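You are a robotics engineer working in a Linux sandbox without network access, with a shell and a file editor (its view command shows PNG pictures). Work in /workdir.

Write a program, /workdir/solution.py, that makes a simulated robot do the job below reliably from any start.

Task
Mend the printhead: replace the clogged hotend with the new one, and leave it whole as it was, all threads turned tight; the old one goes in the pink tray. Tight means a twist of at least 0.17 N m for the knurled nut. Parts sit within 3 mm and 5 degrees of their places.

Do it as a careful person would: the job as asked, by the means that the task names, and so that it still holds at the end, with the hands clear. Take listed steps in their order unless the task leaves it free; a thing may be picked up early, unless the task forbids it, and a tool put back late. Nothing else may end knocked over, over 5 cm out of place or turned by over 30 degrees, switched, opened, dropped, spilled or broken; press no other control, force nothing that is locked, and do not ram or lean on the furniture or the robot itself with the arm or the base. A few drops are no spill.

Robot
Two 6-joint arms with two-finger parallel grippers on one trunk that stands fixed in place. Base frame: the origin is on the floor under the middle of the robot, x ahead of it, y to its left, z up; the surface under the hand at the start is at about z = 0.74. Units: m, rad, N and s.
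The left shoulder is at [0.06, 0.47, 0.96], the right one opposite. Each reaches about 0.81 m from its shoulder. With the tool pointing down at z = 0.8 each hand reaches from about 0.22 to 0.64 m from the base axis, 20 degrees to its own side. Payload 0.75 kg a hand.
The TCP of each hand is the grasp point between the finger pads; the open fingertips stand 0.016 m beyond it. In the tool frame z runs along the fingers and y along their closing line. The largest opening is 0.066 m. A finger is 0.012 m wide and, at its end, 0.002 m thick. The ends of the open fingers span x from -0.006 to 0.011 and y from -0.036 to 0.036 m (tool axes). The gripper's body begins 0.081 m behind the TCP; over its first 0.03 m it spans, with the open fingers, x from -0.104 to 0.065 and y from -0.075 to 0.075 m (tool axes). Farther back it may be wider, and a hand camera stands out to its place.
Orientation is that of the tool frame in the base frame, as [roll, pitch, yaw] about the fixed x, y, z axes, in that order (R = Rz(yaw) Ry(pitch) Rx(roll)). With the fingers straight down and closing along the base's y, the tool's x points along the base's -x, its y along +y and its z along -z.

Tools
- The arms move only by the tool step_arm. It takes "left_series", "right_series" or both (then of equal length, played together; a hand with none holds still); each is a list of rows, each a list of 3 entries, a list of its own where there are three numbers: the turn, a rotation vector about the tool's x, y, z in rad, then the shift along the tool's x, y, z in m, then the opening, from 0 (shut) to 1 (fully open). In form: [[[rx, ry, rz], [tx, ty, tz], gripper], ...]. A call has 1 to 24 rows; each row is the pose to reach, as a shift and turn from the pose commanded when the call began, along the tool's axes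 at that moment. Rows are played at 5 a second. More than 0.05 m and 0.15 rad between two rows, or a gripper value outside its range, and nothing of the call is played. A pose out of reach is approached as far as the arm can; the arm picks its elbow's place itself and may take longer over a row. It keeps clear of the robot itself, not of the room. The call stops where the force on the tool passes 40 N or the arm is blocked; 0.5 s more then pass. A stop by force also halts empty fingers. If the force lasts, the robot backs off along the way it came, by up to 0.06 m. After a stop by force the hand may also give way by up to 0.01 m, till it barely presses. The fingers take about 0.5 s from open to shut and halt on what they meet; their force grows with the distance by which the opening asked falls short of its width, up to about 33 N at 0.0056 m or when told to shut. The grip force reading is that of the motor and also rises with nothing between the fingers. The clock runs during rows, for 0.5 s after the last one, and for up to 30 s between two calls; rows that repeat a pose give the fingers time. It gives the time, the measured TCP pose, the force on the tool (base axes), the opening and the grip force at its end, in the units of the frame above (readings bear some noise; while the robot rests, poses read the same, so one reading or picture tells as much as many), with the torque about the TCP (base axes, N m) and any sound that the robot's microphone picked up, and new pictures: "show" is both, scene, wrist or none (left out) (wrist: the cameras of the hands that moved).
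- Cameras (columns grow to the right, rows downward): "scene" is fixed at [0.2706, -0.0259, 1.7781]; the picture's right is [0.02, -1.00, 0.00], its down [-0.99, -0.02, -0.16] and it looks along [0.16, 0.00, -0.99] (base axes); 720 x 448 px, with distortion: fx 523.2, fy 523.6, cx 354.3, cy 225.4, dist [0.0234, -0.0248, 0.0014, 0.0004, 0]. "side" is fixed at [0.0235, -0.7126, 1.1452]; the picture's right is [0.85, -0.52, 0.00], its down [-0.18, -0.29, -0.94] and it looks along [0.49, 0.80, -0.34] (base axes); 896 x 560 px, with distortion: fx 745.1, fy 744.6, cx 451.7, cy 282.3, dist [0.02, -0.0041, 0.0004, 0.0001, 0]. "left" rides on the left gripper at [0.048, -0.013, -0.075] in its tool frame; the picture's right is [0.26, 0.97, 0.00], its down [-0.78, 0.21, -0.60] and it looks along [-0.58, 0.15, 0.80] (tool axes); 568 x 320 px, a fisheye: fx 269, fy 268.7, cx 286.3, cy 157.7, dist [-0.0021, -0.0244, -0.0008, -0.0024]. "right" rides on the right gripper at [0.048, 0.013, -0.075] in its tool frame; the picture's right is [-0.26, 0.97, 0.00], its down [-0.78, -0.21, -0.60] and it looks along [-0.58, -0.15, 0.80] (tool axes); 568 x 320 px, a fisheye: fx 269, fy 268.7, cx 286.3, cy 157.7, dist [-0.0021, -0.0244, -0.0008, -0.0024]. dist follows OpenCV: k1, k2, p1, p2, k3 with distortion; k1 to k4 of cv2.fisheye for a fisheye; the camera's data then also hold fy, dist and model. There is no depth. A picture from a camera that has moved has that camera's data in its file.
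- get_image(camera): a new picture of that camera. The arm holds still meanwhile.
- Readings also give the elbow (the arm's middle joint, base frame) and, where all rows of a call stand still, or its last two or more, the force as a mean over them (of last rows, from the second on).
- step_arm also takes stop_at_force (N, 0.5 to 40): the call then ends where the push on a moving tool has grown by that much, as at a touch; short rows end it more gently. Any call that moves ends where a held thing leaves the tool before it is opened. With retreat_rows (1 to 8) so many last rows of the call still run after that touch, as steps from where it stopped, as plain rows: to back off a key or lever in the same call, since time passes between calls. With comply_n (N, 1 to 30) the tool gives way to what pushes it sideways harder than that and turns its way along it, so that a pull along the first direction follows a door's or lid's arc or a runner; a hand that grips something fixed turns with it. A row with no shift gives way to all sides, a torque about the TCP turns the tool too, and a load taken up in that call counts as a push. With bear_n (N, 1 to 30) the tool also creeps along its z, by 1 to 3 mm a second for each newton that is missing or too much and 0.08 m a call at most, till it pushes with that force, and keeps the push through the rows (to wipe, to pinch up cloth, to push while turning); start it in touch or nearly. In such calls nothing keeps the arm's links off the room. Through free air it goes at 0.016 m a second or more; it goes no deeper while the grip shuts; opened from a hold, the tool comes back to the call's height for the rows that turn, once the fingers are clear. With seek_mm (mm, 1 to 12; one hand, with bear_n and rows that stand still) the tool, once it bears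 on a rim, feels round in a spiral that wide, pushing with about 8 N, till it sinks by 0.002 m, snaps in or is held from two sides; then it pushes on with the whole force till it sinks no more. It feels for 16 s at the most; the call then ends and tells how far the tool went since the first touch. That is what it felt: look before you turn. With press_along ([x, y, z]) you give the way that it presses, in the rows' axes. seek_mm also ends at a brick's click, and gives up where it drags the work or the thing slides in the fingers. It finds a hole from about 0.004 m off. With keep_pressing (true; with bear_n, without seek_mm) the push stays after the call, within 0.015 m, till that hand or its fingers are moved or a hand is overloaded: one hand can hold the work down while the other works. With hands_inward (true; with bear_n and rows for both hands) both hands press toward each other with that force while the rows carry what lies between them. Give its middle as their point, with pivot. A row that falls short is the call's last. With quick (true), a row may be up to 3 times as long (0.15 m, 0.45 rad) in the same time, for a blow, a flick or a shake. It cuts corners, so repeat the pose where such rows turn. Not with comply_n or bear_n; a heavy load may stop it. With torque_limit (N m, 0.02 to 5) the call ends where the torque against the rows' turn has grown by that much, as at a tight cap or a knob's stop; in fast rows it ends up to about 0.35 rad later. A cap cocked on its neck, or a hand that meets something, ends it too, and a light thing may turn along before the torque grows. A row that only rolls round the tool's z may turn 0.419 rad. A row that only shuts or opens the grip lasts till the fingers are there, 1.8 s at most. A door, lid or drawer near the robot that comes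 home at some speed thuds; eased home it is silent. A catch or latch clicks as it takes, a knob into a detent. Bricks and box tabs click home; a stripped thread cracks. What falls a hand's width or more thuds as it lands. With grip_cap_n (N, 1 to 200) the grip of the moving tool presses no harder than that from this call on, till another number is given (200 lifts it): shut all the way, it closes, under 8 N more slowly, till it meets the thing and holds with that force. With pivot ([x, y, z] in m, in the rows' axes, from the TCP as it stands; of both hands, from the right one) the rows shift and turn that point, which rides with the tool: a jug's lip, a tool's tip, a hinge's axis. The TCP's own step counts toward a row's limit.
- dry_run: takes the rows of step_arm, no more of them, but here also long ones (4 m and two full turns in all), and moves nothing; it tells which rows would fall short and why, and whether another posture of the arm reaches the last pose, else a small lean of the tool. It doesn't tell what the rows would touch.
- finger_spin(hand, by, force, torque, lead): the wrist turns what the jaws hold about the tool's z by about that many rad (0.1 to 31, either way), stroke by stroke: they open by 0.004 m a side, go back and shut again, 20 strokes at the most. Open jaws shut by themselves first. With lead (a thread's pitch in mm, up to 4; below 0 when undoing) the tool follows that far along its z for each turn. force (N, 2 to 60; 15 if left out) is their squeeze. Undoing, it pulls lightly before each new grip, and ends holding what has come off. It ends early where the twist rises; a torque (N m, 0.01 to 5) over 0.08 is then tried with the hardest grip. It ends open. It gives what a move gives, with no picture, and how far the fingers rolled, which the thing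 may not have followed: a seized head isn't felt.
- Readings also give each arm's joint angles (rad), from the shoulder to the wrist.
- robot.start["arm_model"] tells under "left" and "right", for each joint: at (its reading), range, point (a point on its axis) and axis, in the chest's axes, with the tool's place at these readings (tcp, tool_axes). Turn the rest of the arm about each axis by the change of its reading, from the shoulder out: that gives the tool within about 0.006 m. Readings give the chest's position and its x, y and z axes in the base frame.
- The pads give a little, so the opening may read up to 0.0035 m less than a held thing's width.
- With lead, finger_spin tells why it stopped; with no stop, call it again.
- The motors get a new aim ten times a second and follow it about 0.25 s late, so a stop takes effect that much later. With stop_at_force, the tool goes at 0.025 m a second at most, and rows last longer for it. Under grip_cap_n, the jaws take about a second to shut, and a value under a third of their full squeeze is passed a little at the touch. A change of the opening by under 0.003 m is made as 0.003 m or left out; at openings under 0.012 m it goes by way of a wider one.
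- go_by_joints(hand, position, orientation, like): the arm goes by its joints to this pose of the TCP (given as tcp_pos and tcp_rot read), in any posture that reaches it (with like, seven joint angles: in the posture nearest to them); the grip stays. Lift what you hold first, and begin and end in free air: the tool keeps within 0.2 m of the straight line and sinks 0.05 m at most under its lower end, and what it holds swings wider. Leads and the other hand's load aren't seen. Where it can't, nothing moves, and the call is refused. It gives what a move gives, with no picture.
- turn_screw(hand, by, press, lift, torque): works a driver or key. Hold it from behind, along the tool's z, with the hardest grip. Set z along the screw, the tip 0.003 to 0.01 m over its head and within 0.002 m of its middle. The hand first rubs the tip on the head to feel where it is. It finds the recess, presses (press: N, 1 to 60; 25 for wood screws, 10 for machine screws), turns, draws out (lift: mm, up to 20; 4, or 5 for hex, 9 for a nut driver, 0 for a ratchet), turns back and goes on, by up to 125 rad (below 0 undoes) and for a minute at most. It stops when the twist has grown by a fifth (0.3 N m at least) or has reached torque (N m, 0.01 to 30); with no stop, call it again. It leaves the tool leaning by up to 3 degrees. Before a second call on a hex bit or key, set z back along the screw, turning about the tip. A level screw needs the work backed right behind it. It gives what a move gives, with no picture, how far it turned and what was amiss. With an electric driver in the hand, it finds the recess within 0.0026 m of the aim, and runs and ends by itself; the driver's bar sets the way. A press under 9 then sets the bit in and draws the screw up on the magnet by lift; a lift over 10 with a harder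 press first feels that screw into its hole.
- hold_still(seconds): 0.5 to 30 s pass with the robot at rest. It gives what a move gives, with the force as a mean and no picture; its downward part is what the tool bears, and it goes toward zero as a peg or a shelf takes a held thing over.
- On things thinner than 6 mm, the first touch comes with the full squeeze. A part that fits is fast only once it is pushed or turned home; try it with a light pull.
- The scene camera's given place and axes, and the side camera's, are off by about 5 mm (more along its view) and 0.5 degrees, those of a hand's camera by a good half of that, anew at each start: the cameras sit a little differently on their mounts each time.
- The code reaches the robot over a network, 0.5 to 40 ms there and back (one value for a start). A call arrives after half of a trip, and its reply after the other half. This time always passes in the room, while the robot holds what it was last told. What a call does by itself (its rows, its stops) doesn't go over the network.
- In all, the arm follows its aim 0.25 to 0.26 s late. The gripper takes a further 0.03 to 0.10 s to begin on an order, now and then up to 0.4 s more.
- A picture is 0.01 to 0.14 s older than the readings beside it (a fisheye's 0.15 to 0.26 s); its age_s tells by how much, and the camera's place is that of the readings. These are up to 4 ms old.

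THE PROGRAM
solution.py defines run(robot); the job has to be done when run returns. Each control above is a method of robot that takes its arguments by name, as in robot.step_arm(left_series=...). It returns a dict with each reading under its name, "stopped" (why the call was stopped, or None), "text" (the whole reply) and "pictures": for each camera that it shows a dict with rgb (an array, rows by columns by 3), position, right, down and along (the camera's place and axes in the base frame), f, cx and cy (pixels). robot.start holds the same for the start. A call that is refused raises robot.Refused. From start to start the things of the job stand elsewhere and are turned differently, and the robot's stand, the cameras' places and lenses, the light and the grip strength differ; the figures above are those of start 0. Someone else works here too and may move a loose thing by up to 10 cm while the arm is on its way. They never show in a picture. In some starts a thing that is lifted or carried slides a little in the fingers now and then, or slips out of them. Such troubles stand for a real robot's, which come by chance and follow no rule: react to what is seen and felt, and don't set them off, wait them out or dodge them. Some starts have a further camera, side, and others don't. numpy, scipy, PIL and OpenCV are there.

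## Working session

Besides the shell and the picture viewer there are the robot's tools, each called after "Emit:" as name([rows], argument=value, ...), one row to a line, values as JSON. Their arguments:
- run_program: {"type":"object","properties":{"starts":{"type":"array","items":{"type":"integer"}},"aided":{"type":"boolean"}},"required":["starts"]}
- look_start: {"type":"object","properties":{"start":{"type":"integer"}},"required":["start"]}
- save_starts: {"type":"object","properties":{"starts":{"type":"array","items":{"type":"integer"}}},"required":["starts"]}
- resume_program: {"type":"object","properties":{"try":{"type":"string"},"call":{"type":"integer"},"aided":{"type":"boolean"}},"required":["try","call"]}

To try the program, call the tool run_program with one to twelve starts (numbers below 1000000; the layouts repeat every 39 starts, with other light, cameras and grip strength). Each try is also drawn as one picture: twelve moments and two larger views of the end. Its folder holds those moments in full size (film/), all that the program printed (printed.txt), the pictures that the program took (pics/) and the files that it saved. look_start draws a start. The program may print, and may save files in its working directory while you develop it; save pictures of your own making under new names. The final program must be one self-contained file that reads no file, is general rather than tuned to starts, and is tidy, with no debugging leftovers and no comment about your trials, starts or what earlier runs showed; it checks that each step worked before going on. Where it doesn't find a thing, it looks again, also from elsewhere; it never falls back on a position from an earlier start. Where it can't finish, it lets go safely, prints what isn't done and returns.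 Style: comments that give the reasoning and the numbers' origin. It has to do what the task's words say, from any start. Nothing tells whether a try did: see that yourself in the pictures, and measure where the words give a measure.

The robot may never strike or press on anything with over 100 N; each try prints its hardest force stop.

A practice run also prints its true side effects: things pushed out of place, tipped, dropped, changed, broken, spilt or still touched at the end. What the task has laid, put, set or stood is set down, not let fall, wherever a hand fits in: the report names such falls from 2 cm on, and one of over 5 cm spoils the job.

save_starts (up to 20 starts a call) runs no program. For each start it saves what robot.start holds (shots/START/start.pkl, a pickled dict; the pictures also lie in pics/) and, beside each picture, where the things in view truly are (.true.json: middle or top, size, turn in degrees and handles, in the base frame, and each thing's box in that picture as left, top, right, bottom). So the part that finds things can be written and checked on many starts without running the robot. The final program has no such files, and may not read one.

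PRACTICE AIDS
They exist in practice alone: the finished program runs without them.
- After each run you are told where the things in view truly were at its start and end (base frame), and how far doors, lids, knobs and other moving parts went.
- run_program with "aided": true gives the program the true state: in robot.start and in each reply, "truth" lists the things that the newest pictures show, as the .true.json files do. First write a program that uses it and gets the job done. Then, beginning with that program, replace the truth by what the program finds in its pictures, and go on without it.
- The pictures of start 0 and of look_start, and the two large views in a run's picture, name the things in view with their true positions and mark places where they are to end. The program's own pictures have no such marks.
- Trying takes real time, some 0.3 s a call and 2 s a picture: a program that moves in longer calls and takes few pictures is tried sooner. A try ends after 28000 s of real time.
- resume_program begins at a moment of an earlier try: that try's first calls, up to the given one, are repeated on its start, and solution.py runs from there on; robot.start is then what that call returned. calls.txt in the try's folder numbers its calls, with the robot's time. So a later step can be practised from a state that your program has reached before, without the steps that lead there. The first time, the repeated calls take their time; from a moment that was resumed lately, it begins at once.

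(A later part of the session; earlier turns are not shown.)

```bash
cd /workdir; for s in 500 501 502 503 504 505; do echo == $s; grep -h 'DROP\|FIND\|pinch\|rough\|!!' runs/039_start$s/log.txt | cut -c1-150 | head -24; done
```

```text
== 500
DROPS ['right nut', 'clogged hotend', 'cover', 'clamp bar', 'fan duct', 'left nut']
   FIND 9 new hotend tilt 10 true 14 off [-0.9  1.5  1.9] at [-157. -114.   12.]
DROP 41 cover [-107.1   76.5  114.4] tilt 52
  43 !! the cover slipped out of the fingers 
   FIND 65 cover tilt 90 true 172 off [ -89.2 -142.5    6.2] at [22. 72. 29.]
  65 pinch cover 3.72 90.01 26.00
   FIND 89 cover tilt 90 true 172 off [ -82.1 -146.1    5.7] at [26. 79. 29.]
  89 pinch cover 2.92 89.88 11.88
  93 pinch cover 1.11 90.01 18.00
   FIND 103 cover tilt 161 true 172 off [-20.7 -15.2  22.7] at [-106.  137.   46.]
  103 pinch cover 2.58 160.88 54.57
  107 pinch cover 3.11 169.57 72.59
   FIND 130 cover tilt 90 true 90 off [-0.6  2.2  0.2] at [-265.  -11.   21.]
  130 pinch cover 1.09 90.01 18.00
   FIND 154 cover tilt 90 true 90 off [0.5 1.4 0.2] at [-247.    3.   21.]
  154 pinch cover 1.09 90.01 18.00
   FIND 174 cover tilt 90 true 90 off [0.7 1.4 0.2] at [-250.    3.   21.]
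  174 pinch cover 1.09 90.01 18.00
   FIND 198 cover tilt 90 true 90 off [0.4 1.7 0.2] at [-255.   -1.   21.]
  198 pinch cover 1.09 90.01 18.00
   FIND 220 cover tilt 90 true 90 off [1.  1.6 0.2] at [-252.    5.   21.]
  220 pinch cover 1.09 90.01 18.00
  239 !! the cover does not come to lie flat 
   FIND 245 cover tilt 90 true 90 off [ 4.8 -0.6 -3.8] at [-271.   23.   21.]
== 501
DROPS ['clamp bar', 'cover', 'fan duct', 'left nut', 'right nut', 'clogged hotend']
   FIND 9 new hotend tilt 6 true 0 off [-2.6 -8.1  3.2] at [-158.   54.   11.]
DROP 42 cover [-268.6   24.5  124.6] tilt 65
  44 !! the cover slipped out of the fingers 
   FIND 50 cover tilt 90 true 90 off [-0.3 -6.9  0.2] at [-272.   53.   21.]
  50 pinch cover 1.09 90.01 18.00
   FIND 74 cover tilt 90 true 90 off [-0.2 -8.6  0.2] at [-118.  -75.   21.]
  74 pinch cover 1.09 90.01 18.00
   FIND 97 cover tilt 88 true 90 off [-1.3 -9.2  0.4] at [-109.  -76.   21.]
  97 pinch cover 1.09 88.51 18.50
   FIND 120 cover tilt 76 true 78 off [-1.6 -8.8  1.8] at [-99. -82.  26.]
  120 pinch cover 1.08 76.19 18.18
   FIND 142 cover tilt 89 true 90 off [-1.3 -8.1  1.6] at [-102.  -80.   23.]
  142 pinch cover 1.06 88.79 16.78
   FIND 164 cover tilt 73 true 78 off [-0.9 -8.9  3.2] at [-100.  -78.   27.]
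  164 pinch cover 1.06 72.68 16.68
   FIND 185 cover tilt 90 true 90 off [-0.9 -9.   0.2] at [-103.  -79.   21.]
  185 pinch cover 1.09 90.01 18.00
  203 !! the cover does not come to lie flat 
   FIND 209 cover tilt 76 true 78 off [-1.8 -8.7  0.9] at [-101.  -79.   25.]
  209 pinch cover 1.08 76.06 18.05
   FIND 232 cover tilt 76 true 79 off [-1.4 -7.9  2.6] at [-101.  -76.   27.]
  232 pinch cover 1.07 75.86 17.86
   FIND 253 cover tilt 77 true 79 off [-1.4 -8.3  1.9] at [-101.  -78.   26.]
== 502
DROPS ['right nut', 'clamp bar', 'clogged hotend', 'left nut', 'cover', 'fan duct']
   FIND 9 new hotend tilt 6 true 0 off [-5.8  1.8  2.5] at [-100. -107.   11.]
DROP 42 cover [-136.7   88.1  108.1] tilt 43
  44 !! the cover slipped out of the fingers 
   FIND 63 cover tilt 93 true 178 off [ -93.2 -168.8    1.4] at [18. 78. 24.]
  63 pinch cover 4.47 92.60 20.59
  67 pinch cover 1.07 91.05 17.04
   FIND 107 cover tilt 180 true 178 off [-2.2  1.6  0.5] at [-154.  158.   24.]
  107 !! the cover was not found 
   FIND 125 cover tilt 178 true 178 off [-5.   1.3  2.7] at [-156.  156.   26.]
  125 pinch cover 2.92 177.56 61.97
   FIND 146 cover tilt 90 true 90 off [-3.2  2.4  0.2] at [-263.  -11.   21.]
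  146 pinch cover 1.09 90.01 18.00
   FIND 168 cover tilt 88 true 90 off [-2.9  2.9  4.3] at [-256.  -21.   25.]
  168 pinch cover 1.08 87.62 17.62
   FIND 189 cover tilt 88 true 90 off [-4.1  1.9  1.1] at [-252.  -24.   22.]
  189 pinch cover 1.08 87.99 17.99
   FIND 213 cover tilt 90 true 90 off [-3.   1.6  0.2] at [-253.    5.   21.]
  213 pinch cover 1.09 90.01 18.00
   FIND 237 cover tilt 90 true 90 off [-2.8  1.8  0.2] at [-249.    4.   21.]
  237 pinch cover 1.09 90.01 18.00
   FIND 260 cover tilt 90 true 90 off [-2.9  2.3  0.2] at [-248.    1.   21.]
  260 pinch cover 1.09 90.01 18.00
  275 !! the cover does not come to lie flat 
== 503
DROPS ['clamp bar', 'clogged hotend', 'cover', 'right nut', 'left nut', 'fan duct']
   FIND 9 new hotend tilt 0 true 9 off [ 6.   4.2 -5. ] at [-187.   14.    8.]
DROP 45 cover [-162.9   -8.4  113.8] tilt 51
  47 !! the cover slipped out of the fingers 
   FIND 52 cover tilt 122 true 117 off [ 0.6 12.   2.4] at [-153.  -85.   31.]
  52 pinch cover 1.30 122.15 18.15
  55 pinch cover 1.18 113.70 15.70
   FIND 64 cover tilt 88 true 90 off [2.2 3.  3. ] at [-134.  -92.   24.]
  64 pinch cover 1.09 88.41 18.40
  73 !! the cover slipped out of the fingers 
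   FIND 78 cover tilt 176 true 176 off [1.1 3.1 0.4] at [-144.  -56.   27.]
  78 pinch cover 2.87 175.85 60.15
   FIND 98 cover tilt 80 true 81 off [2.8 5.  0.4] at [-269.   67.   23.]
  98 pinch cover 1.07 79.55 17.55
   FIND 118 cover tilt 87 true 87 off [ 3.6  4.8 -0.9] at [-283.   84.   25.]
  118 pinch cover 1.06 86.96 16.96
   FIND 141 cover tilt 86 true 86 off [ 4.6  5.2 -1.4] at [-284.   82.   25.]
  141 pinch cover 1.08 86.22 18.21
   FIND 163 cover tilt 87 true 87 off [ 4.   4.3 -0.8] at [-282.   82.   25.]
  163 pinch cover 1.06 86.76 16.75
   FIND 186 cover tilt 86 true 86 off [3.1 4.6 0.1] at [-284.   82.   26.]
  186 pinch cover 1.05 86.30 16.29
   FIND 207 cover tilt 87 true 86 off [ 3.   4.7 -0.4] at [-282.   84.   26.]
  207 pinch cover 1.06 86.56 16.56
== 504
DROPS ['clogged hotend', 'clamp bar', 'cover', 'left nut', 'fan duct', 'right nut']
   FIND 9 new hotend tilt 0 true 0 off [0.7 5.8 0. ] at [-207.  -18.    8.]
DROP 40 cover [-164.5  103.   115.1] tilt 52
  42 !! the cover slipped out of the fingers 
   FIND 79 cover tilt 90 true 180 off [-320.1 -177.8    6.2] at [  -5. -123.   21.]
  79 !! the cover was not found 
   FIND 95 cover tilt 170 true 180 off [-317.  -185.2   12. ] at [   1. -119.   27.]
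  95 pinch cover 3.09 170.23 76.22
   FIND 111 cover tilt 164 true 180 off [-319.5 -181.1   16.6] at [  -3. -121.   32.]
  111 pinch cover 2.79 163.64 65.74
   FIND 127 cover tilt 164 true 180 off [-319.6 -181.3   16.3] at [  -3. -121.   31.]
  127 pinch cover 2.79 163.67 65.77
   FIND 163 cover tilt 90 true 180 off [-320.  -178.     6.2] at [  -4. -123.   21.]
  163 !! the cover was not found 
   FIND 199 cover tilt 90 true 180 off [-319.8 -177.7    6.2] at [  -4. -122.   21.]
  199 !! the cover was not found 
   FIND 235 cover tilt 90 true 180 off [-319.9 -177.9    6.2] at [  -4. -122.   21.]
  235 !! the cover was not found 
   FIND 271 cover tilt 90 true 180 off [-319.7 -177.4    6.2] at [  -5. -122.   21.]
  271 !! the cover was not found 
   FIND 307 cover tilt 90 true 180 off [-319.8 -177.8    6.2] at [  -5. -122.   21.]
  307 !! the cover was not found 
   FIND 343 cover tilt 90 true 180 off [-319.7 -177.6    6.2] at [  -4. -122.   21.]
  343 !! the cover was not found 
== 505
DROPS ['fan duct', 'clogged hotend', 'clamp bar', 'left nut', 'right nut', 'cover']
   FIND 9 new hotend tilt 8 true 3 off [-3.6  3.4  2.4] at [-190.    0.   12.]
DROP 42 cover [-100.    80.   109.3] tilt 42
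  44 !! the cover slipped out of the fingers 
   FIND 64 cover tilt 157 true 169 off [ -61.1 -130.7   51.2] at [20. 89. 75.]
  64 pinch cover 3.65 157.40 82.57
   FIND 74 cover tilt 171 true 169 off [-5.4 -1.1  7.5] at [-107.  149.   32.]
  74 pinch cover 2.88 171.49 64.78
   FIND 96 cover tilt 88 true 90 off [-1.7  3.7  5. ] at [-300.  -18.   26.]
  96 pinch cover 1.08 87.55 17.55
   FIND 119 cover tilt 88 true 90 off [-1.8  3.4  1.7] at [-260.  -18.   23.]
  119 pinch cover 1.08 87.94 17.93
   FIND 139 cover tilt 88 true 90 off [-1.2  2.8  1.7] at [-262.  -21.   23.]
  139 pinch cover 1.08 88.02 18.02
   FIND 159 cover tilt 88 true 90 off [-3.7  2.5  2.6] at [-263.  -17.   24.]
  159 pinch cover 1.09 88.24 18.23
   FIND 179 cover tilt 88 true 90 off [-3.4  3.4  3.6] at [-264.  -26.   25.]
  179 pinch cover 1.05 88.26 16.25
  195 !! the cover does not come to lie flat 
   FIND 201 cover tilt 88 true 90 off [-1.7  3.7 -0.1] at [-257.  -19.   21.]
  201 pinch cover 1.09 88.33 18.32
   FIND 221 cover tilt 88 true 90 off [-3.   3.7  2.8] at [-260.  -17.   24.]
  221 pinch cover 1.09 88.21 18.20
   FIND 241 cover tilt 88 true 90 off [-4.2  3.5  3. ] at [-261.  -15.   24.]
```

```bash
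cd /workdir; cat dev/world.py
```

```text
# ---------------------------------------------------------------- what is where

Pinch = namedtuple('Pinch', 'T width less')
Match = namedtuple('Match', 'merit share look T')


class Trouble(Exception):
    """A step didn't work out; it may be tried again."""


def lying(shift, turn):
    """Doubt (mm, rad) in the pose of a thing that lies flat."""
    return np.array([shift, shift, 0, 0, 0, turn])


def loose(shift, turn):
    return np.repeat([shift, turn], 3)


def hold(at, yaw, lean=0., off=3.3):
    """Tool pose with the fingertips at a point; their middle lies 3.3 mm off the tool's axis."""
    return pose(at) @ upright(rad(yaw)) @ pose(rv=(0, rad(lean), 0)) @ pose((-off, 0, -TIP))


def pinches(at, across, width, deep):
    """Holds from all round a closing line through a point, with the fingertips so deep past it, or 3 mm less."""
    F = pose(at) @ shortest_turn((0, 1, 0), across)
    return [Pinch(F @ pose(rv=(0, rad(a), 0)) @ flat(0, 0, deep - less - TIP, rad(b)) @ flat(-3.3, 0), width, less)
            for a, b, less in product(range(0, 360, 10), (0, 180), (0, 3))]


class Thing:
    """A rigid thing. It lies loose, or rides with its holder: a hand, or the head."""

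    def __init__(self, name, shape, seat=None, entry=0., width=0., gape=0., holds=()):
        """A part has a seat on the head, meets its guides `entry` above it, and is gripped across
        `width`, with the fingers coming open to `gape`, in one of the tool poses `holds`."""
        self.name, self.shape, self.seat, self.entry = name, shape, seat, entry
        self.width, self.gape, self.holds = width, gape, holds
        self.holder, self.local, self.lost = None, flat(0, 0, BOARD_TOP), True
        self.low, self.high = shape.corners.min(0), shape.corners.max(0)
        self.looks = [shape]            # bare metal is light or dark, as what it mirrors
        self.rests = [np.eye(4)]        # the ways in which it can lie
        self.pinches = []               # other holds, to lay it flat after a fall
        self.period = None              # the step by which its slots or fins repeat

    @property
    def T(self):
        return self.local if self.holder is None else self.holder.T @ self.local

    @T.setter
    def T(self, T):
        self.local = T if self.holder is None else inv(self.holder.T) @ T

    def may_rest(self, *turns):
        """Add ways to lie, given as rotation vectors in degrees."""
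        for turn in turns:
            T = pose(rv=rad(turn))
            self.rests.append(raised(T, -apply(T, self.shape.corners)[:, 2].min()))

    def hand_to(self, holder):
        T = self.T
        self.holder = holder
        self.T = T

    def lose(self):
        self.hand_to(None)
        self.lost = True

    def middle(self):
        return pose(apply(self.T, self.shape.centre))

    def move(self, step):
        """Shift the thing and turn it about its middle (base axes)."""
        self.T = self.middle() @ untwist(step) @ inv(self.middle()) @ self.T

    def doubt(self, shift):
        """A thing that is known to lie flat keeps its height and stays level."""
        return lying(shift, shift / 70) if abs(self.T[2, 2]) > 1 - 1e-6 else loose(.7 * shift, shift / 50)


def erring(T, error):
    """A pose, shifted and turned on the spot (base axes)."""
    E = pose(T[:3, 3] + error[:3], error[3:])
    E[:3, :3] = E[:3, :3] @ T[:3, :3]
    return E


class Eye:
    """A camera whose true pose is its read pose and an error, which its pictures reveal.

    The error is `effect` times some unknown causes, kept in a Kalman filter. The last six of
    them are a plain shift and turn.
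    """

    def __init__(self, robot, name, read, doubts):
        self.robot, self.name, self.read = robot, name, read
        self.mount, self.gain = np.eye(4), np.ones(3)
        self.causes, self.spread = np.zeros(len(doubts)), np.diag(doubts) ** 2

    effect = np.eye(6)

    @property
    def T(self):
        return erring(self.read, self.effect @ self.causes)

    @property
    def cov(self):
        return self.effect @ self.spread @ self.effect.T

    @property
    def camera(self):
        return self.T @ self.mount

    def miss(self, T, at=(0, 0, 0)):
        """What the point `at` lacks to where T puts it, and the turn that is lacking (base axes)."""
        return np.r_[apply(T, at) - apply(self.T, at), twist(T @ inv(self.T))[3:]]

    def blur(self, doubt):
        self.spread = self.spread + np.diag(np.r_[np.zeros(len(self.spread) - 6), doubt]) ** 2

    def assume(self, T):
        self.causes = self.causes + np.r_[np.zeros(len(self.causes) - 6), self.miss(T)]

    def learn(self, T, cov):
        gain = self.spread @ self.effect.T @ inv(self.cov)
        self.causes = self.causes + gain @ self.miss(T)
        self.spread = self.spread - gain @ (self.cov - cov) @ gain.T
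        self.assume(T)

    def picture(self):
        return Picture(self.robot.get_image(camera=self.name)['pictures'][self.name])


class Hand(Arm, Eye):
    """An arm with its camera, moved in the terms of what the cameras see."""

    def __init__(self, robot, side):
        Arm.__init__(self, robot, side)
        # Its causes of error: the whole room seems shifted (by the overhead camera's own error), and
        # each joint reads off by up to some degrees, most of all at the wrist.
        Eye.__init__(self, robot, side, self.read, np.r_[loose(10, .01), .01, .012, .02, .04, .03, .04, loose(1, .005)])
        self.load, self.width, self.last = None, 0., self.read.copy()
        self.find_mount(Picture(robot.start['pictures'][side]))

    def take_in(self, reply):
        Arm.take_in(self, reply)
        self.effect = self.effect_at(self.q)

    def effect_at(self, q):
        T, J = self.forward(q)
        room = np.eye(6)
        room[:3, 3:] = np.cross(np.eye(3), T[:3, 3] - AHEAD).T
        return np.hstack([room, J / loose(1, 200)[:, None], np.eye(6)])

    def find_mount(self, pic):
        """The camera sits up to some 9 mm off its given place: the fingers in its picture tell where."""
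        T = inv(pic.read) @ self.read
        backdrop = Shape([box(-900, 900, -900, 900, 200, 210, STEEL, edges=False)])
        fingers = finger_shape(round(self.opening, 1))
        edges = Edges(pic, [(fingers, T), (backdrop, T)], 0, 100)
        shifts = np.mgrid[-5:5.1, -5:5.1, -10.5:11:1.5].reshape(3, -1).T
        px = pic.project(apply(T, edges.X)[None] + shifts[:, None])
        out = 3 * np.sign(edges.after - edges.before)[:, :1] * edges.across
        contrast = np.clip((pic.colours(px + out) - pic.colours(px - out)).mean(2), 0, 50).mean(1)
        first = pose(shifts[contrast.argmax()]) @ T
        fit = Fit(pic, [(fingers, first), (backdrop, T)], {0: 5}, [([0], np.eye(4), np.diag(loose(2, .003)) ** 2)])
        note('mount', self.side, fit.share[0], (untwist(fit.steps[0]) @ first - T)[:3, 3])
        self.mount = inv(untwist(fit.steps[0]) @ first if fit.share[0] > .4 else T)

    def picture(self):
        # What the filter's causes don't explain (the gears' play, the links' give) is about a
        # millimetre and a quarter of a degree, and more after a long way.
        way, angle = norm(twist(inv(self.last) @ self.read).reshape(2, 3), axis=1)
        swing = norm((self.last - self.read)[:3, 2])
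        self.blur(loose(.6 + .008 * way + .3 * angle + 1.5 * swing, .005 + 3e-5 * way + .002 * angle + .006 * swing))
        self.last = self.read.copy()
        return Eye.picture(self)

    def as_read(self, T):
        return erring(T, -self.effect @ self.causes)

    def stretch(self, T):
        return norm(apply(self.as_read(T), self.wrist) - self.shoulder)

    def strain(self, T):
        """0 for a pose that the arm takes with ease, 1 at the limit of its reach or of a joint."""
        if self.stretch(T) > 604:
            return 2. + (self.stretch(T) - 604) / 20
        q = self.joints_for(self.as_read(T))
        room = np.minimum(q - self.limits[:, 0], self.limits[:, 1] - q).min()
        return max(0., (self.stretch(T) - REACH) / 20, 1 - (room - rad(4)) / rad(12))

    def effort(self, T):
        """The strain, and a little for a nearly straight arm, which comes to rest up to 1 cm off its aim."""
        return self.strain(T) + max(0., self.stretch(T) - EASY_REACH) / 120

    def check(self, done):
        if self.load is not None and self.opening < self.width - 4:
            thing, self.load = self.load, None
            thing.lose()
            raise Trouble('the %s slipped out of the fingers' % thing.name)
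        if not done:
            raise Trouble('the %s arm was stopped: %s' % (self.side, self.reply['stopped'] or 'out of reach'))

    def go(self, T, opening=None, step=30., free=True):
        """In a straight line; `free` is false where the hand may meet something."""
        if self.stretch(T) > 610:
            raise Trouble('a place is out of the %s arm\'s reach' % self.side)
        goal = erring(T, -self.effect_at(self.joints_for(self.as_read(T))) @ self.causes)
        self.check(self.follow(self.path(goal, step), opening, free))

    def settle(self, T, within, at=(0, 0, TIP), height=2., tries=4):
        """Creep till the point `at` is so many mm from its aim, sideways and in height.

        After so many tries, twice that is good enough.
        """
        weights = np.array([1, 1, within / height, .2, .2, .25])
        for slack in [1] * tries + [2] * 3:
            miss = self.miss(T, at) / slack
            if norm(miss * loose(1, 200) * weights) < 1.3 * within + .3 and norm(miss[:2]) < within:
                return
            self.check(self.nudge(miss * slack, self.read[:3, :3] @ np.asarray(at, float), weights))

    def feel(self, about, radius):
        """Lead the fingertips round a spiral, about a point so far beside them.

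        Only the wrist's joints turn for this: the shoulder and the elbow would stick and jump.
        """
        wrist = apply(self.command, self.wrist)
        lever = apply(self.command, (0, 0, TIP)) - wrist
        shares = np.r_[np.linspace(0, 1, 21), 0]
        shifts = [np.r_[about + radius * s * np.array([np.cos(6 * np.pi * s), np.sin(6 * np.pi * s)]), 0] for s in shares]
        self.check(self.send([pose(wrist, np.cross(lever, shift) / (lever @ lever)) @ pose(-wrist) @ self.command for shift in shifts]))

    def press(self, force, at=(3.3, 0, TIP)):
        """Push down with the fingertips (below 0: pull up; 0: let the joints rest)."""
        self.check(self.push((0, 0, -force), at))

    def set_fingers(self, opening):
        self.check(self.send([self.command], opening))

    def take(self, thing, width, fixed=False):
        """Shut the fingers on a thing; unless it is fixed, it rides with the hand from now on."""
        before = self.opening
        self.set_fingers(0)
        # The pads give, so the opening may read up to 3.5 mm less than the width.
        if not width - 4 < self.opening < width + 4.5:
            closed = self.opening
            self.set_fingers(before)
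            thing.lose()
            raise Trouble('the fingers closed to %.0f mm on the %s' % (closed, thing.name))
        self.load, self.width = thing, self.opening
        if not fixed:
            thing.hand_to(self)

    def release(self, opening):
        if self.load.holder is self:
            self.load.hand_to(None)
        self.load = None
        self.set_fingers(opening)


def tint(colours):
    """Hue (two numbers) and brightness against the bare board's; glare and shade leave the hue alone."""
    a, b = np.sqrt(colours + 10), np.sqrt(np.array(GREY_BLUE) + 10.)
    hue = (unit(a) - unit(b)) @ np.array([[5, -5, 0], [3, 3, -6.]]).T
    return np.dstack([hue, 2.5 * np.log(norm(a, axis=-1) / norm(b))])


def softened(tints):
    """Strong tints scaled down, so that a thing's pale parts count nearly as much as its bold ones."""
    return tints / np.sqrt(1 + np.sum(tints ** 2, 2, keepdims=True) / .5 ** 2)


class World:
    """The things of the job, kept up to date by fitting their shapes to the pictures."""

    def __init__(self, robot):
        self.left, self.right = Hand(robot, 'left'), Hand(robot, 'right')
        # The board's place in the overhead camera's picture is the reference for all else, so
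        # that only this camera's height and tilt are in doubt.
        self.overhead = Eye(robot, 'scene', Picture(robot.start['pictures']['scene']).read, np.array([.1, .1, 6, .003, .003, 1e-4]))
        self.board, self.tray = Thing('board', board_shape()), Thing('tray', tray_shape())
        self.head = Thing('printhead', head_shape())
        self.cover = Thing('cover', cover_shape(), flat(0, 0, 29), 6.7, 42.6, 60,
                           [hold((0, 0, 33.5), a, lean) for lean in (0, 15, -15) for a in (180, 0)])
        self.cover.period = (7.5, 0, 0)
        self.cover.may_rest((90, 0, 0), (180, 0, 0))
        self.cover.pinches = [p for i, j in product(SIDES, SIDES) for p in pinches((56.5 * i, 13 * j, 13), (1, 0, 0), 9.5, 1)]
        self.duct = Thing('fan duct', duct_shape(), flat(0, -43, 44), 12.3, 29.6, 42,
                          [hold((0, 0, 7.5), a, lean) for lean in (0, 15, -15) for a in (180, 0)])
        self.duct.may_rest((102, 0, 0), (180, 0, 0))
        self.duct.pinches = pinches((0, 0, 8), (0, 0, 1), 16, 0) + [p for i in SIDES for p in pinches((22 * i, 0, 2.4), (0, 1, 0), 34.4, 5)]
        self.bar = Thing('clamp bar', bar_shape(), flat(0, 0, 44), 20, 18, 32,
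                         [hold((0, 0, 3 + abs(lean) / 15), a, lean) for lean in (0, 15, -15) for a in (180, 0)])
        self.bar.may_rest((90, 0, 0))
        self.bar.pinches = pinches((0, 0, 4.5), (0, 0, 1), 9, 1) + pinches((0, 0, 4.5), (0, 1, 0), 18, 1)
        # A nut is held on the tool's axis, to be turned about it.
        round_holds = [hold((0, 0, 4.5), a, off=0) for a in range(0, 360, 30)]
        self.nuts = [Thing(name, nut_shape(BRASS, KNURL), flat(34 * i, 0, 53), 11, 24.4, 35, round_holds)
                     for name, i in zip(('left nut', 'right nut'), SIDES)]
        for nut in self.nuts:
            nut.looks += [nut_shape(OCHRE, OCHRE), nut_shape(BRONZE, BRONZE)]
            # It can also rest on the edges of boss and rim; upside down, `see_way_up` tells it apart.
            nut.may_rest((90, 0, 0), (51, 0, 0))
            nut.pinches = [p for across in ring(0, 0, 1, 24)[:12] for p in pinches((0, 0, 9.5), np.r_[across, 0], 24.4, 3)]
        # The fingertips stay above the pocket's rim, and the open fingers just fit between the studs.
        by_heatsink = (flat(0, 0, 28), 5.3, 21.8, 32, [hold((0, -4, 8), a, lean) for lean in (0, 15, -15, 28, -28) for a in (90, 270)])
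        goo = [rod(1, -34, 4.5, 14.4, 14.6, GOO, edges=False)]
        self.old = Thing('clogged hotend', hotend_shape(SOOT, CHAR, SOOT, SOOT, goo), *by_heatsink)
        self.new = Thing('new hotend', hotend_shape(SILVER, DARK, BLUE, BRASS), *by_heatsink)
        self.new.looks.append(hotend_shape(SLATE, BLACK, BLUE, BRASS))
        for hotend in (self.old, self.new):
< truncated lines 317-388 >
...    seen = [t for t, share, count in zip(doubts, fit.share, fit.count) if share >= .42 and count >= 25]
        for thing, step in zip(doubts, fit.steps):
            if thing in seen:
                thing.move(step)
        if any(t.holder is not eye for t in seen):
            about = pose(eye.T[:3, 3])
            eye.learn(about @ inv(untwist(fit.steps[-1])) @ inv(about) @ eye.T, fit.cov)
        for thing in wanted:
            if thing in seen:
                self.look_closer(eye, pic, thing)
        return seen

    def hue_agrees(self, eye, pic, thing):
        """Whether the picture shows at least a quarter of the thing's hue where that is strong."""
        things = self.placed()
        px = pic.project(apply(inv(eye.camera) @ thing.T, thing.shape.corners))
        px = np.mgrid[0:1:16j, 0:1:16j].reshape(2, -1).T * np.ptp(px, axis=0) + px.min(0)
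        px = px[pic.inside(px)]
        if not len(px):
            return False
        _, colour, index = cast(self.scene(eye, things), pic.rays(px))
        want, seen = tint(np.nan_to_num(colour)[None])[0, :, :2], tint(pic.colours(px[None]))[0, :, :2]
        telling = (index == things.index(thing)) & ((norm(want, axis=1) > .5) | (thing is self.cover))
        if telling.sum() < 6:
            return False
        want, seen = want[telling], seen[telling]
        if thing is self.cover:
            # It has no strong hue, but its white lies 0.21 from the board's grey.
            return np.median(norm(seen - want, axis=1)) < .18
        return np.median(np.sum(seen * want, 1) / np.sum(want ** 2, 1)) > .25

    def look_closer(self, eye, pic, thing):
        """Tell a fitted pose from those with nearly the same edges."""
        if thing.period:
            self.count_slots(eye, pic, thing)
        elif thing in self.nuts and thing.holder is None and eye is not self.overhead:
            self.see_way_up(eye, pic, thing)

    def see_way_up(self, eye, pic, nut):
        """A nut's top is smooth, but upside down the boss's edge glints in that place.

        Along a radius, the slope of the log brightness varies by 0.08 at most on the top, and else by 0.14 or more.
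        """
        over = pose((0, 0, 15), (np.pi, 0, 0))
        T = nut.T @ over if tilt_of(nut.T) > np.pi / 2 else nut.T
        X = apply(inv(eye.camera) @ T, [np.c_[ring(0, 0, r, 24), np.full(24, 15)] for r in np.arange(5, 9.6, .5)])
        depth = cast(self.scene(eye, [t for t in self.placed() if t is not nut]), unit(X.reshape(-1, 3)))[0]
        shown = ((depth.reshape(X.shape[:2]) > norm(X, axis=2) - 2) & pic.inside(pic.project(X))).all(0)
        if tilt_of(T) < rad(30) and shown.mean() > .7:
            slope = np.diff(np.log(pic.colours(pic.project(X[:, shown])).mean(2) + 10), axis=0)
            before, nut.T = nut.T, T @ over if np.ptp(slope, axis=0).mean() > .11 else T
            note('rough', np.ptp(slope, axis=0).mean())
            if before[2, 2] * nut.T[2, 2] < 0:
                nut.move(self.fit(eye, pic, {nut: nut.doubt(3)}, False).steps[0])

    def count_slots(self, eye, pic, thing):
        """A fit may have locked on to the next slot or fin: move on while that leaves fewer edges unfound."""
        def share(T):
            scene, index = self.scene(eye, self.placed()), self.placed().index(thing)
            scene[index] = thing.shape, inv(eye.camera) @ T
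            weight = Edges(pic, scene, index).search(scene[index][1], 2)[1]
            return np.sum(weight > .2) / (len(weight) + 20)
        for _ in range(3):
            poses = [thing.T @ pose(np.multiply(thing.period, k)) for k in (0, -1, 1)]
            best = np.argmax([share(T) + .015 * (T is poses[0]) for T in poses])
            if not best:
                return
            note('slot', thing.name, best)
            thing.T = poses[best]
            thing.move(self.fit(eye, pic, {thing: thing.doubt(1)}, False).steps[0])

    def line_up(self, eye, pic):
        """Shift and turn the camera's pose till the colours about the head fall roughly where the picture has them."""
        at = self.head.T[:3, 3]
        px = np.mgrid[4:pic.w:7, 4:pic.h:7].reshape(2, -1).T
        rays, scene = pic.rays(px[pic.inside(px)]), self.scene(eye, [t for t in self.placed() if t.holder is not eye])
        depth, colour, _ = cast(scene[:-2], rays)
        X = apply(eye.camera, rays * np.minimum(depth, 9999)[:, None])
        near = norm(X - at, axis=1) < 125
        if near.sum() < 50:
            return
        X, want = X[near], tint(colour[near][None])
        hidden = np.zeros((pic.h, pic.w), np.uint8)
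        shape, T = scene[-2 if eye is self.left else -1]
        for solid in shape.solids:
            if apply(T, solid.corners)[:, 2].min() > -30:
                cv2.fillConvexPoly(hidden, cv2.convexHull(pic.project(apply(T, solid.corners)).astype(np.int32)), 1)
        moves = [pose(at) @ flat(x, y, 0, rad(a)) @ pose(-at) for x, y, a in product(range(-44, 45, 4), range(-44, 45, 4), (-6, -2, 2, 6))]
        camera = eye.camera
        px = np.array([pic.project(apply(inv(D @ camera), X)) for D in moves])
        valid = pic.inside(px) & (cv2.remap(hidden, *px.astype(np.float32).transpose(2, 0, 1), cv2.INTER_NEAREST) == 0)
        wrong = np.minimum(np.sum((tint(pic.colours(px)) - want) ** 2, 2), .5)
        eye.assume(moves[np.argmin((np.sum(wrong * valid, 1) + 5) / (valid.sum(1) + 10))] @ eye.T)

    def guesses(self, eye, pic, thing, look, rest, near, radius, floor):
        """Likely poses of a thing in its rest pose `rest` about a place, by its colours as seen from above."""
        riders = [t for t in self.things if t.holder is thing]
        model = [(look, rest)] + [(t.shape, rest @ t.local) for t in riders]
        middle = apply(rest, thing.shape.centre)
        cell = max(thing.shape.radius / 30, radius / 170, 1.)
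        n = int(thing.shape.radius / cell) + 5
        above = pose((middle[0], middle[1], 1500), (np.pi, 0, 0))
        grid = np.mgrid[-n:n + 1, -n:n + 1].T.reshape(-1, 2) * (cell, -cell)
        rays = unit(np.c_[grid, np.full(len(grid), 1500.)])
        depth, colour, _ = cast([(s, inv(above) @ T) for s, T in model], rays)
        solid = np.isfinite(depth).reshape(2 * n + 1, -1)
        height = np.where(solid, (1500 - depth * rays[:, 2]).reshape(solid.shape), 0)
        colour = np.where(solid[..., None], colour.reshape(solid.shape + (3,)), GREY_BLUE)
        # The cover's faces range from bright to shaded, so it is told by its faint hue.
        stress = np.array((2, 2, .3) if thing is self.cover else 1)
        pattern = softened(stress * tint(cv2.GaussianBlur(colour.astype(np.float32), (0, 0), 1.5)))
        level = np.where(cv2.dilate(solid.astype(np.uint8), np.ones((9, 9))), np.round(height / 22), -1)

        m = int(radius / cell) + n
        xy = np.mgrid[-m:m + 1, -m:m + 1].T * cell + near[:2]
        known = self.scene(eye, [t for t in self.placed() if t is not thing and t not in riders])
        yaws = np.arange(0, 1 if thing in self.nuts and rest is thing.rests[0] else 360, 15)
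        misfit = np.zeros((len(yaws),) + xy.shape[:2], np.float32)
        for layer in (level == k for k in np.unique(level[level >= 0])):
            # The picture, drawn on the level of this layer. Known things count as bare board where
            # they hide that level, or look as they should.
            X = apply(inv(eye.camera), np.dstack([xy, np.full(xy.shape[:2], BOARD_TOP + floor + height[layer].mean())]))
            px, coarse = pic.project(X), X[1::3, 1::3]
            depth, behind, _ = cast(known, unit(coarse.reshape(-1, 3)))
            usual = tint(np.where(np.isfinite(behind), behind, GREY_BLUE).reshape(coarse.shape))
            hides = depth.reshape(coarse.shape[:2]) < norm(coarse, axis=2)
            usual = cv2.resize(np.dstack([usual, hides]), X.shape[:2], interpolation=cv2.INTER_NEAREST)
            seen = tint(cv2.GaussianBlur(pic.colours(px), (0, 0), 1.2))
            blind = (usual[..., 3] > 0) | ~pic.inside(px) | (norm(seen - usual[..., :3], axis=2) < .5 * norm(usual[..., :3], axis=2))
            # The hand and the head cast soft shadows: take the board's local brightness out.
            bare, shade = ~blind & (norm(seen[..., :2], axis=2) < .25), 0
            for bound in (.8, .2, .12):
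                weight = (bare & (np.abs(seen[..., 2] - shade) < bound)).astype(np.float32)
                sums = cv2.GaussianBlur(np.dstack([weight * seen[..., 2], weight]).astype(np.float32), (0, 0), 10 / cell)
                shade = sums[..., 0] / (sums[..., 1] + .01)
            seen[..., 2] -= shade
            seen = softened(stress * seen) * ~blind[..., None]
            seen = np.dstack([-2 * seen, np.sum(seen ** 2, 2)]).astype(np.float32)
            kernels = (np.dstack([pattern, np.ones(solid.shape)]) * layer[..., None]).astype(np.float32)
            for i, yaw in enumerate(yaws):
                turned = cv2.warpAffine(kernels, cv2.getRotationMatrix2D((n, n), -float(yaw), 1), solid.shape)
                misfit[i] += sum(cv2.filter2D(seen[..., c], -1, turned[..., c]) for c in range(4))
        # 0 for a perfect match, 1 for the bare board.
        misfit = 1 + misfit / np.sum(pattern ** 2)
        allowed = norm(xy - near[:2], axis=2) < radius
        if not self.board.lost:
            # On the head, or on and about the board; the leaflet behind it shows the parts too.
            ground, size = (self.head, (75, 85)) if floor else (self.board, (370, 140) if thing is self.cover else (420, 190))
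            allowed &= (np.abs(apply(inv(ground.T), np.dstack([xy, xy[..., 0] * 0]))[..., :2]) < size).all(2)
        misfit[:, ~allowed] = 9
        # A heatsink looks lighter or darker than the board, as one sees between its fins or not.
        # So the colours tell where a hotend is, but every turn about that place has to be tried.
        # For the others, it is the places about the best one.
        slack, most, apart = (.7, 24, np.inf) if thing in (self.old, self.new) else (.25, 16 if thing is self.cover else 5, 14)
        found, bound = [], misfit.min() + slack * (misfit.min() < .9)
        while misfit.min() < bound and len(found) < most:
            i, row, column = np.unravel_index(misfit.argmin(), misfit.shape)
            found.append(flat(*xy[row, column], BOARD_TOP + floor, rad(yaws[i])) @ flat(*-middle[:2]) @ rest)
            misfit[i, norm(xy - xy[row, column], axis=2) < apart] = 9
        return found

    def search(self, eye, pic, thing, near, radius, share=.45):
        """Find a lost thing that lies somewhere about a place: guess by colours, decide by edges."""
        before, close = thing.T, thing.seat is not None and eye is not self.overhead
        others = [t for t in self.placed() if t.seat is not None and t is not thing] * close
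        thing.lost = False

        def fitted(look, T, doubt):
            thing.shape, thing.T = look, T
            fit = self.fit(eye, pic, {thing: doubt}, False)
            thing.move(fit.steps[0])
            valid = (fit.count[0] >= 25 and all(norm((t.middle() - thing.middle())[:3, 3]) > 8 for t in others)
                     and self.hue_agrees(eye, pic, thing))
            # That it has turned over takes more evidence.
            found = fit.share[0] * (1 if tilt_of(thing.T) < rad(40) else .85)
            return Match(fit.count[0] * found ** 2 * valid, found, look, thing.T)

        def best(matches):
            return max(matches, key=lambda match: match.merit, default=Match(0, 0, thing.shape, before))
        starts, floors = [], [0]
        if close and norm(near[:2] - self.head.T[:2, 3]) < 110:
            # It may have fallen back onto its guides, or onto the head's block or the parts on it.
            starts = [(look, self.head.T @ raised(thing.seat, z) @ rest)
                      for look, rest, z in product(thing.looks, thing.rests, np.linspace(0, thing.entry, 3))]
            floors = [0, 8, 28, 48]
        for look, rest, floor in product(thing.looks, thing.rests, floors):
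            starts += [(look, T) for T in self.guesses(eye, pic, thing, look, rest, near, radius, floor)]
        matches = sorted((fitted(*start, lying(max(4, thing.shape.radius / 9) if close else 10, .12)) for start in starts), key=lambda match: -match.merit)
        result = best(matches)
        if close and matches:
            # It may lean on something. For a part that was set down level, that has to fit clearly
            # better, and most of all for a nut, whose round outline says little of its tilt.
            free = np.array([4, 4, 4, .15, .15, .12])
            leaning = best(fitted(match.look, match.T, free) for match in matches[:4])
            about = pose(apply(leaning.T, thing.shape.centre))
            leans = [about @ pose((0, 0, 3), .3 * np.array([np.cos(a), np.sin(a), 0])) @ inv(about) for a in rad(np.arange(0, 360, 60))]
            leaning = best([leaning] + [fitted(leaning.look, D @ leaning.T, free) for D in leans])
            sunk = BOARD_TOP - apply(leaning.T, thing.shape.corners)[:, 2].min()
            if sunk > 1:
                sight = (leaning.T - eye.camera)[:3, 3]
                leaning = fitted(leaning.look, pose(sight / sight[2] * sunk) @ leaning.T, free * (.3, .3, 0, .2, .2, .2))
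            if leaning.merit > (.9 if thing is self.new else 2.2 if thing in self.nuts else 1.2) * result.merit:
                result = leaning
        if not result.merit or result.share < share:
            thing.T, thing.lost = before, True
            return False
        thing.shape, thing.T = result.look, result.T
        self.look_closer(eye, pic, thing)
        # What looks the same from both ends is taken to have turned the least.
        if thing in (self.cover, self.duct, self.bar, *self.nuts) and abs(yaw_of(inv(before) @ thing.T)) > np.pi / 2:
            thing.T = thing.T @ flat(0, 0, 0, np.pi) if tilt_of(thing.T) < 1 else thing.T
        note('found', thing.name, result.share, thing.looks.index(thing.shape), twist(inv(self.board.T) @ thing.T))
        return True

    def clearance(self, T, opening, obstacles):
        """The least gap between a gripper at T and obstacles, given as (shape, pose)."""
        gaps = []
        for shape in (finger_shape(opening), GRIPPER_BODY):
            corners = apply(T, shape.corners)
            # The leaflet stands behind the board, 45 mm or more from its edge.
            gaps.append(195 - apply(inv(self.board.T), corners)[:, 1].max())
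            # The robot keeps off its own base plate, which lies before the table's edge.
            gaps.append((corners[:, ::2] - (190, 830)).max(1).min())
            for other, place in obstacles:
                gaps.append(other.distance(apply(inv(place), corners)).min())
                gaps.append(shape.distance(apply(inv(T) @ place, other.points[::3])).min())
        return min(gaps)

    def obstacles(self, *but):
        return [(t.shape, t.T) for t in self.placed() if t not in but]
```

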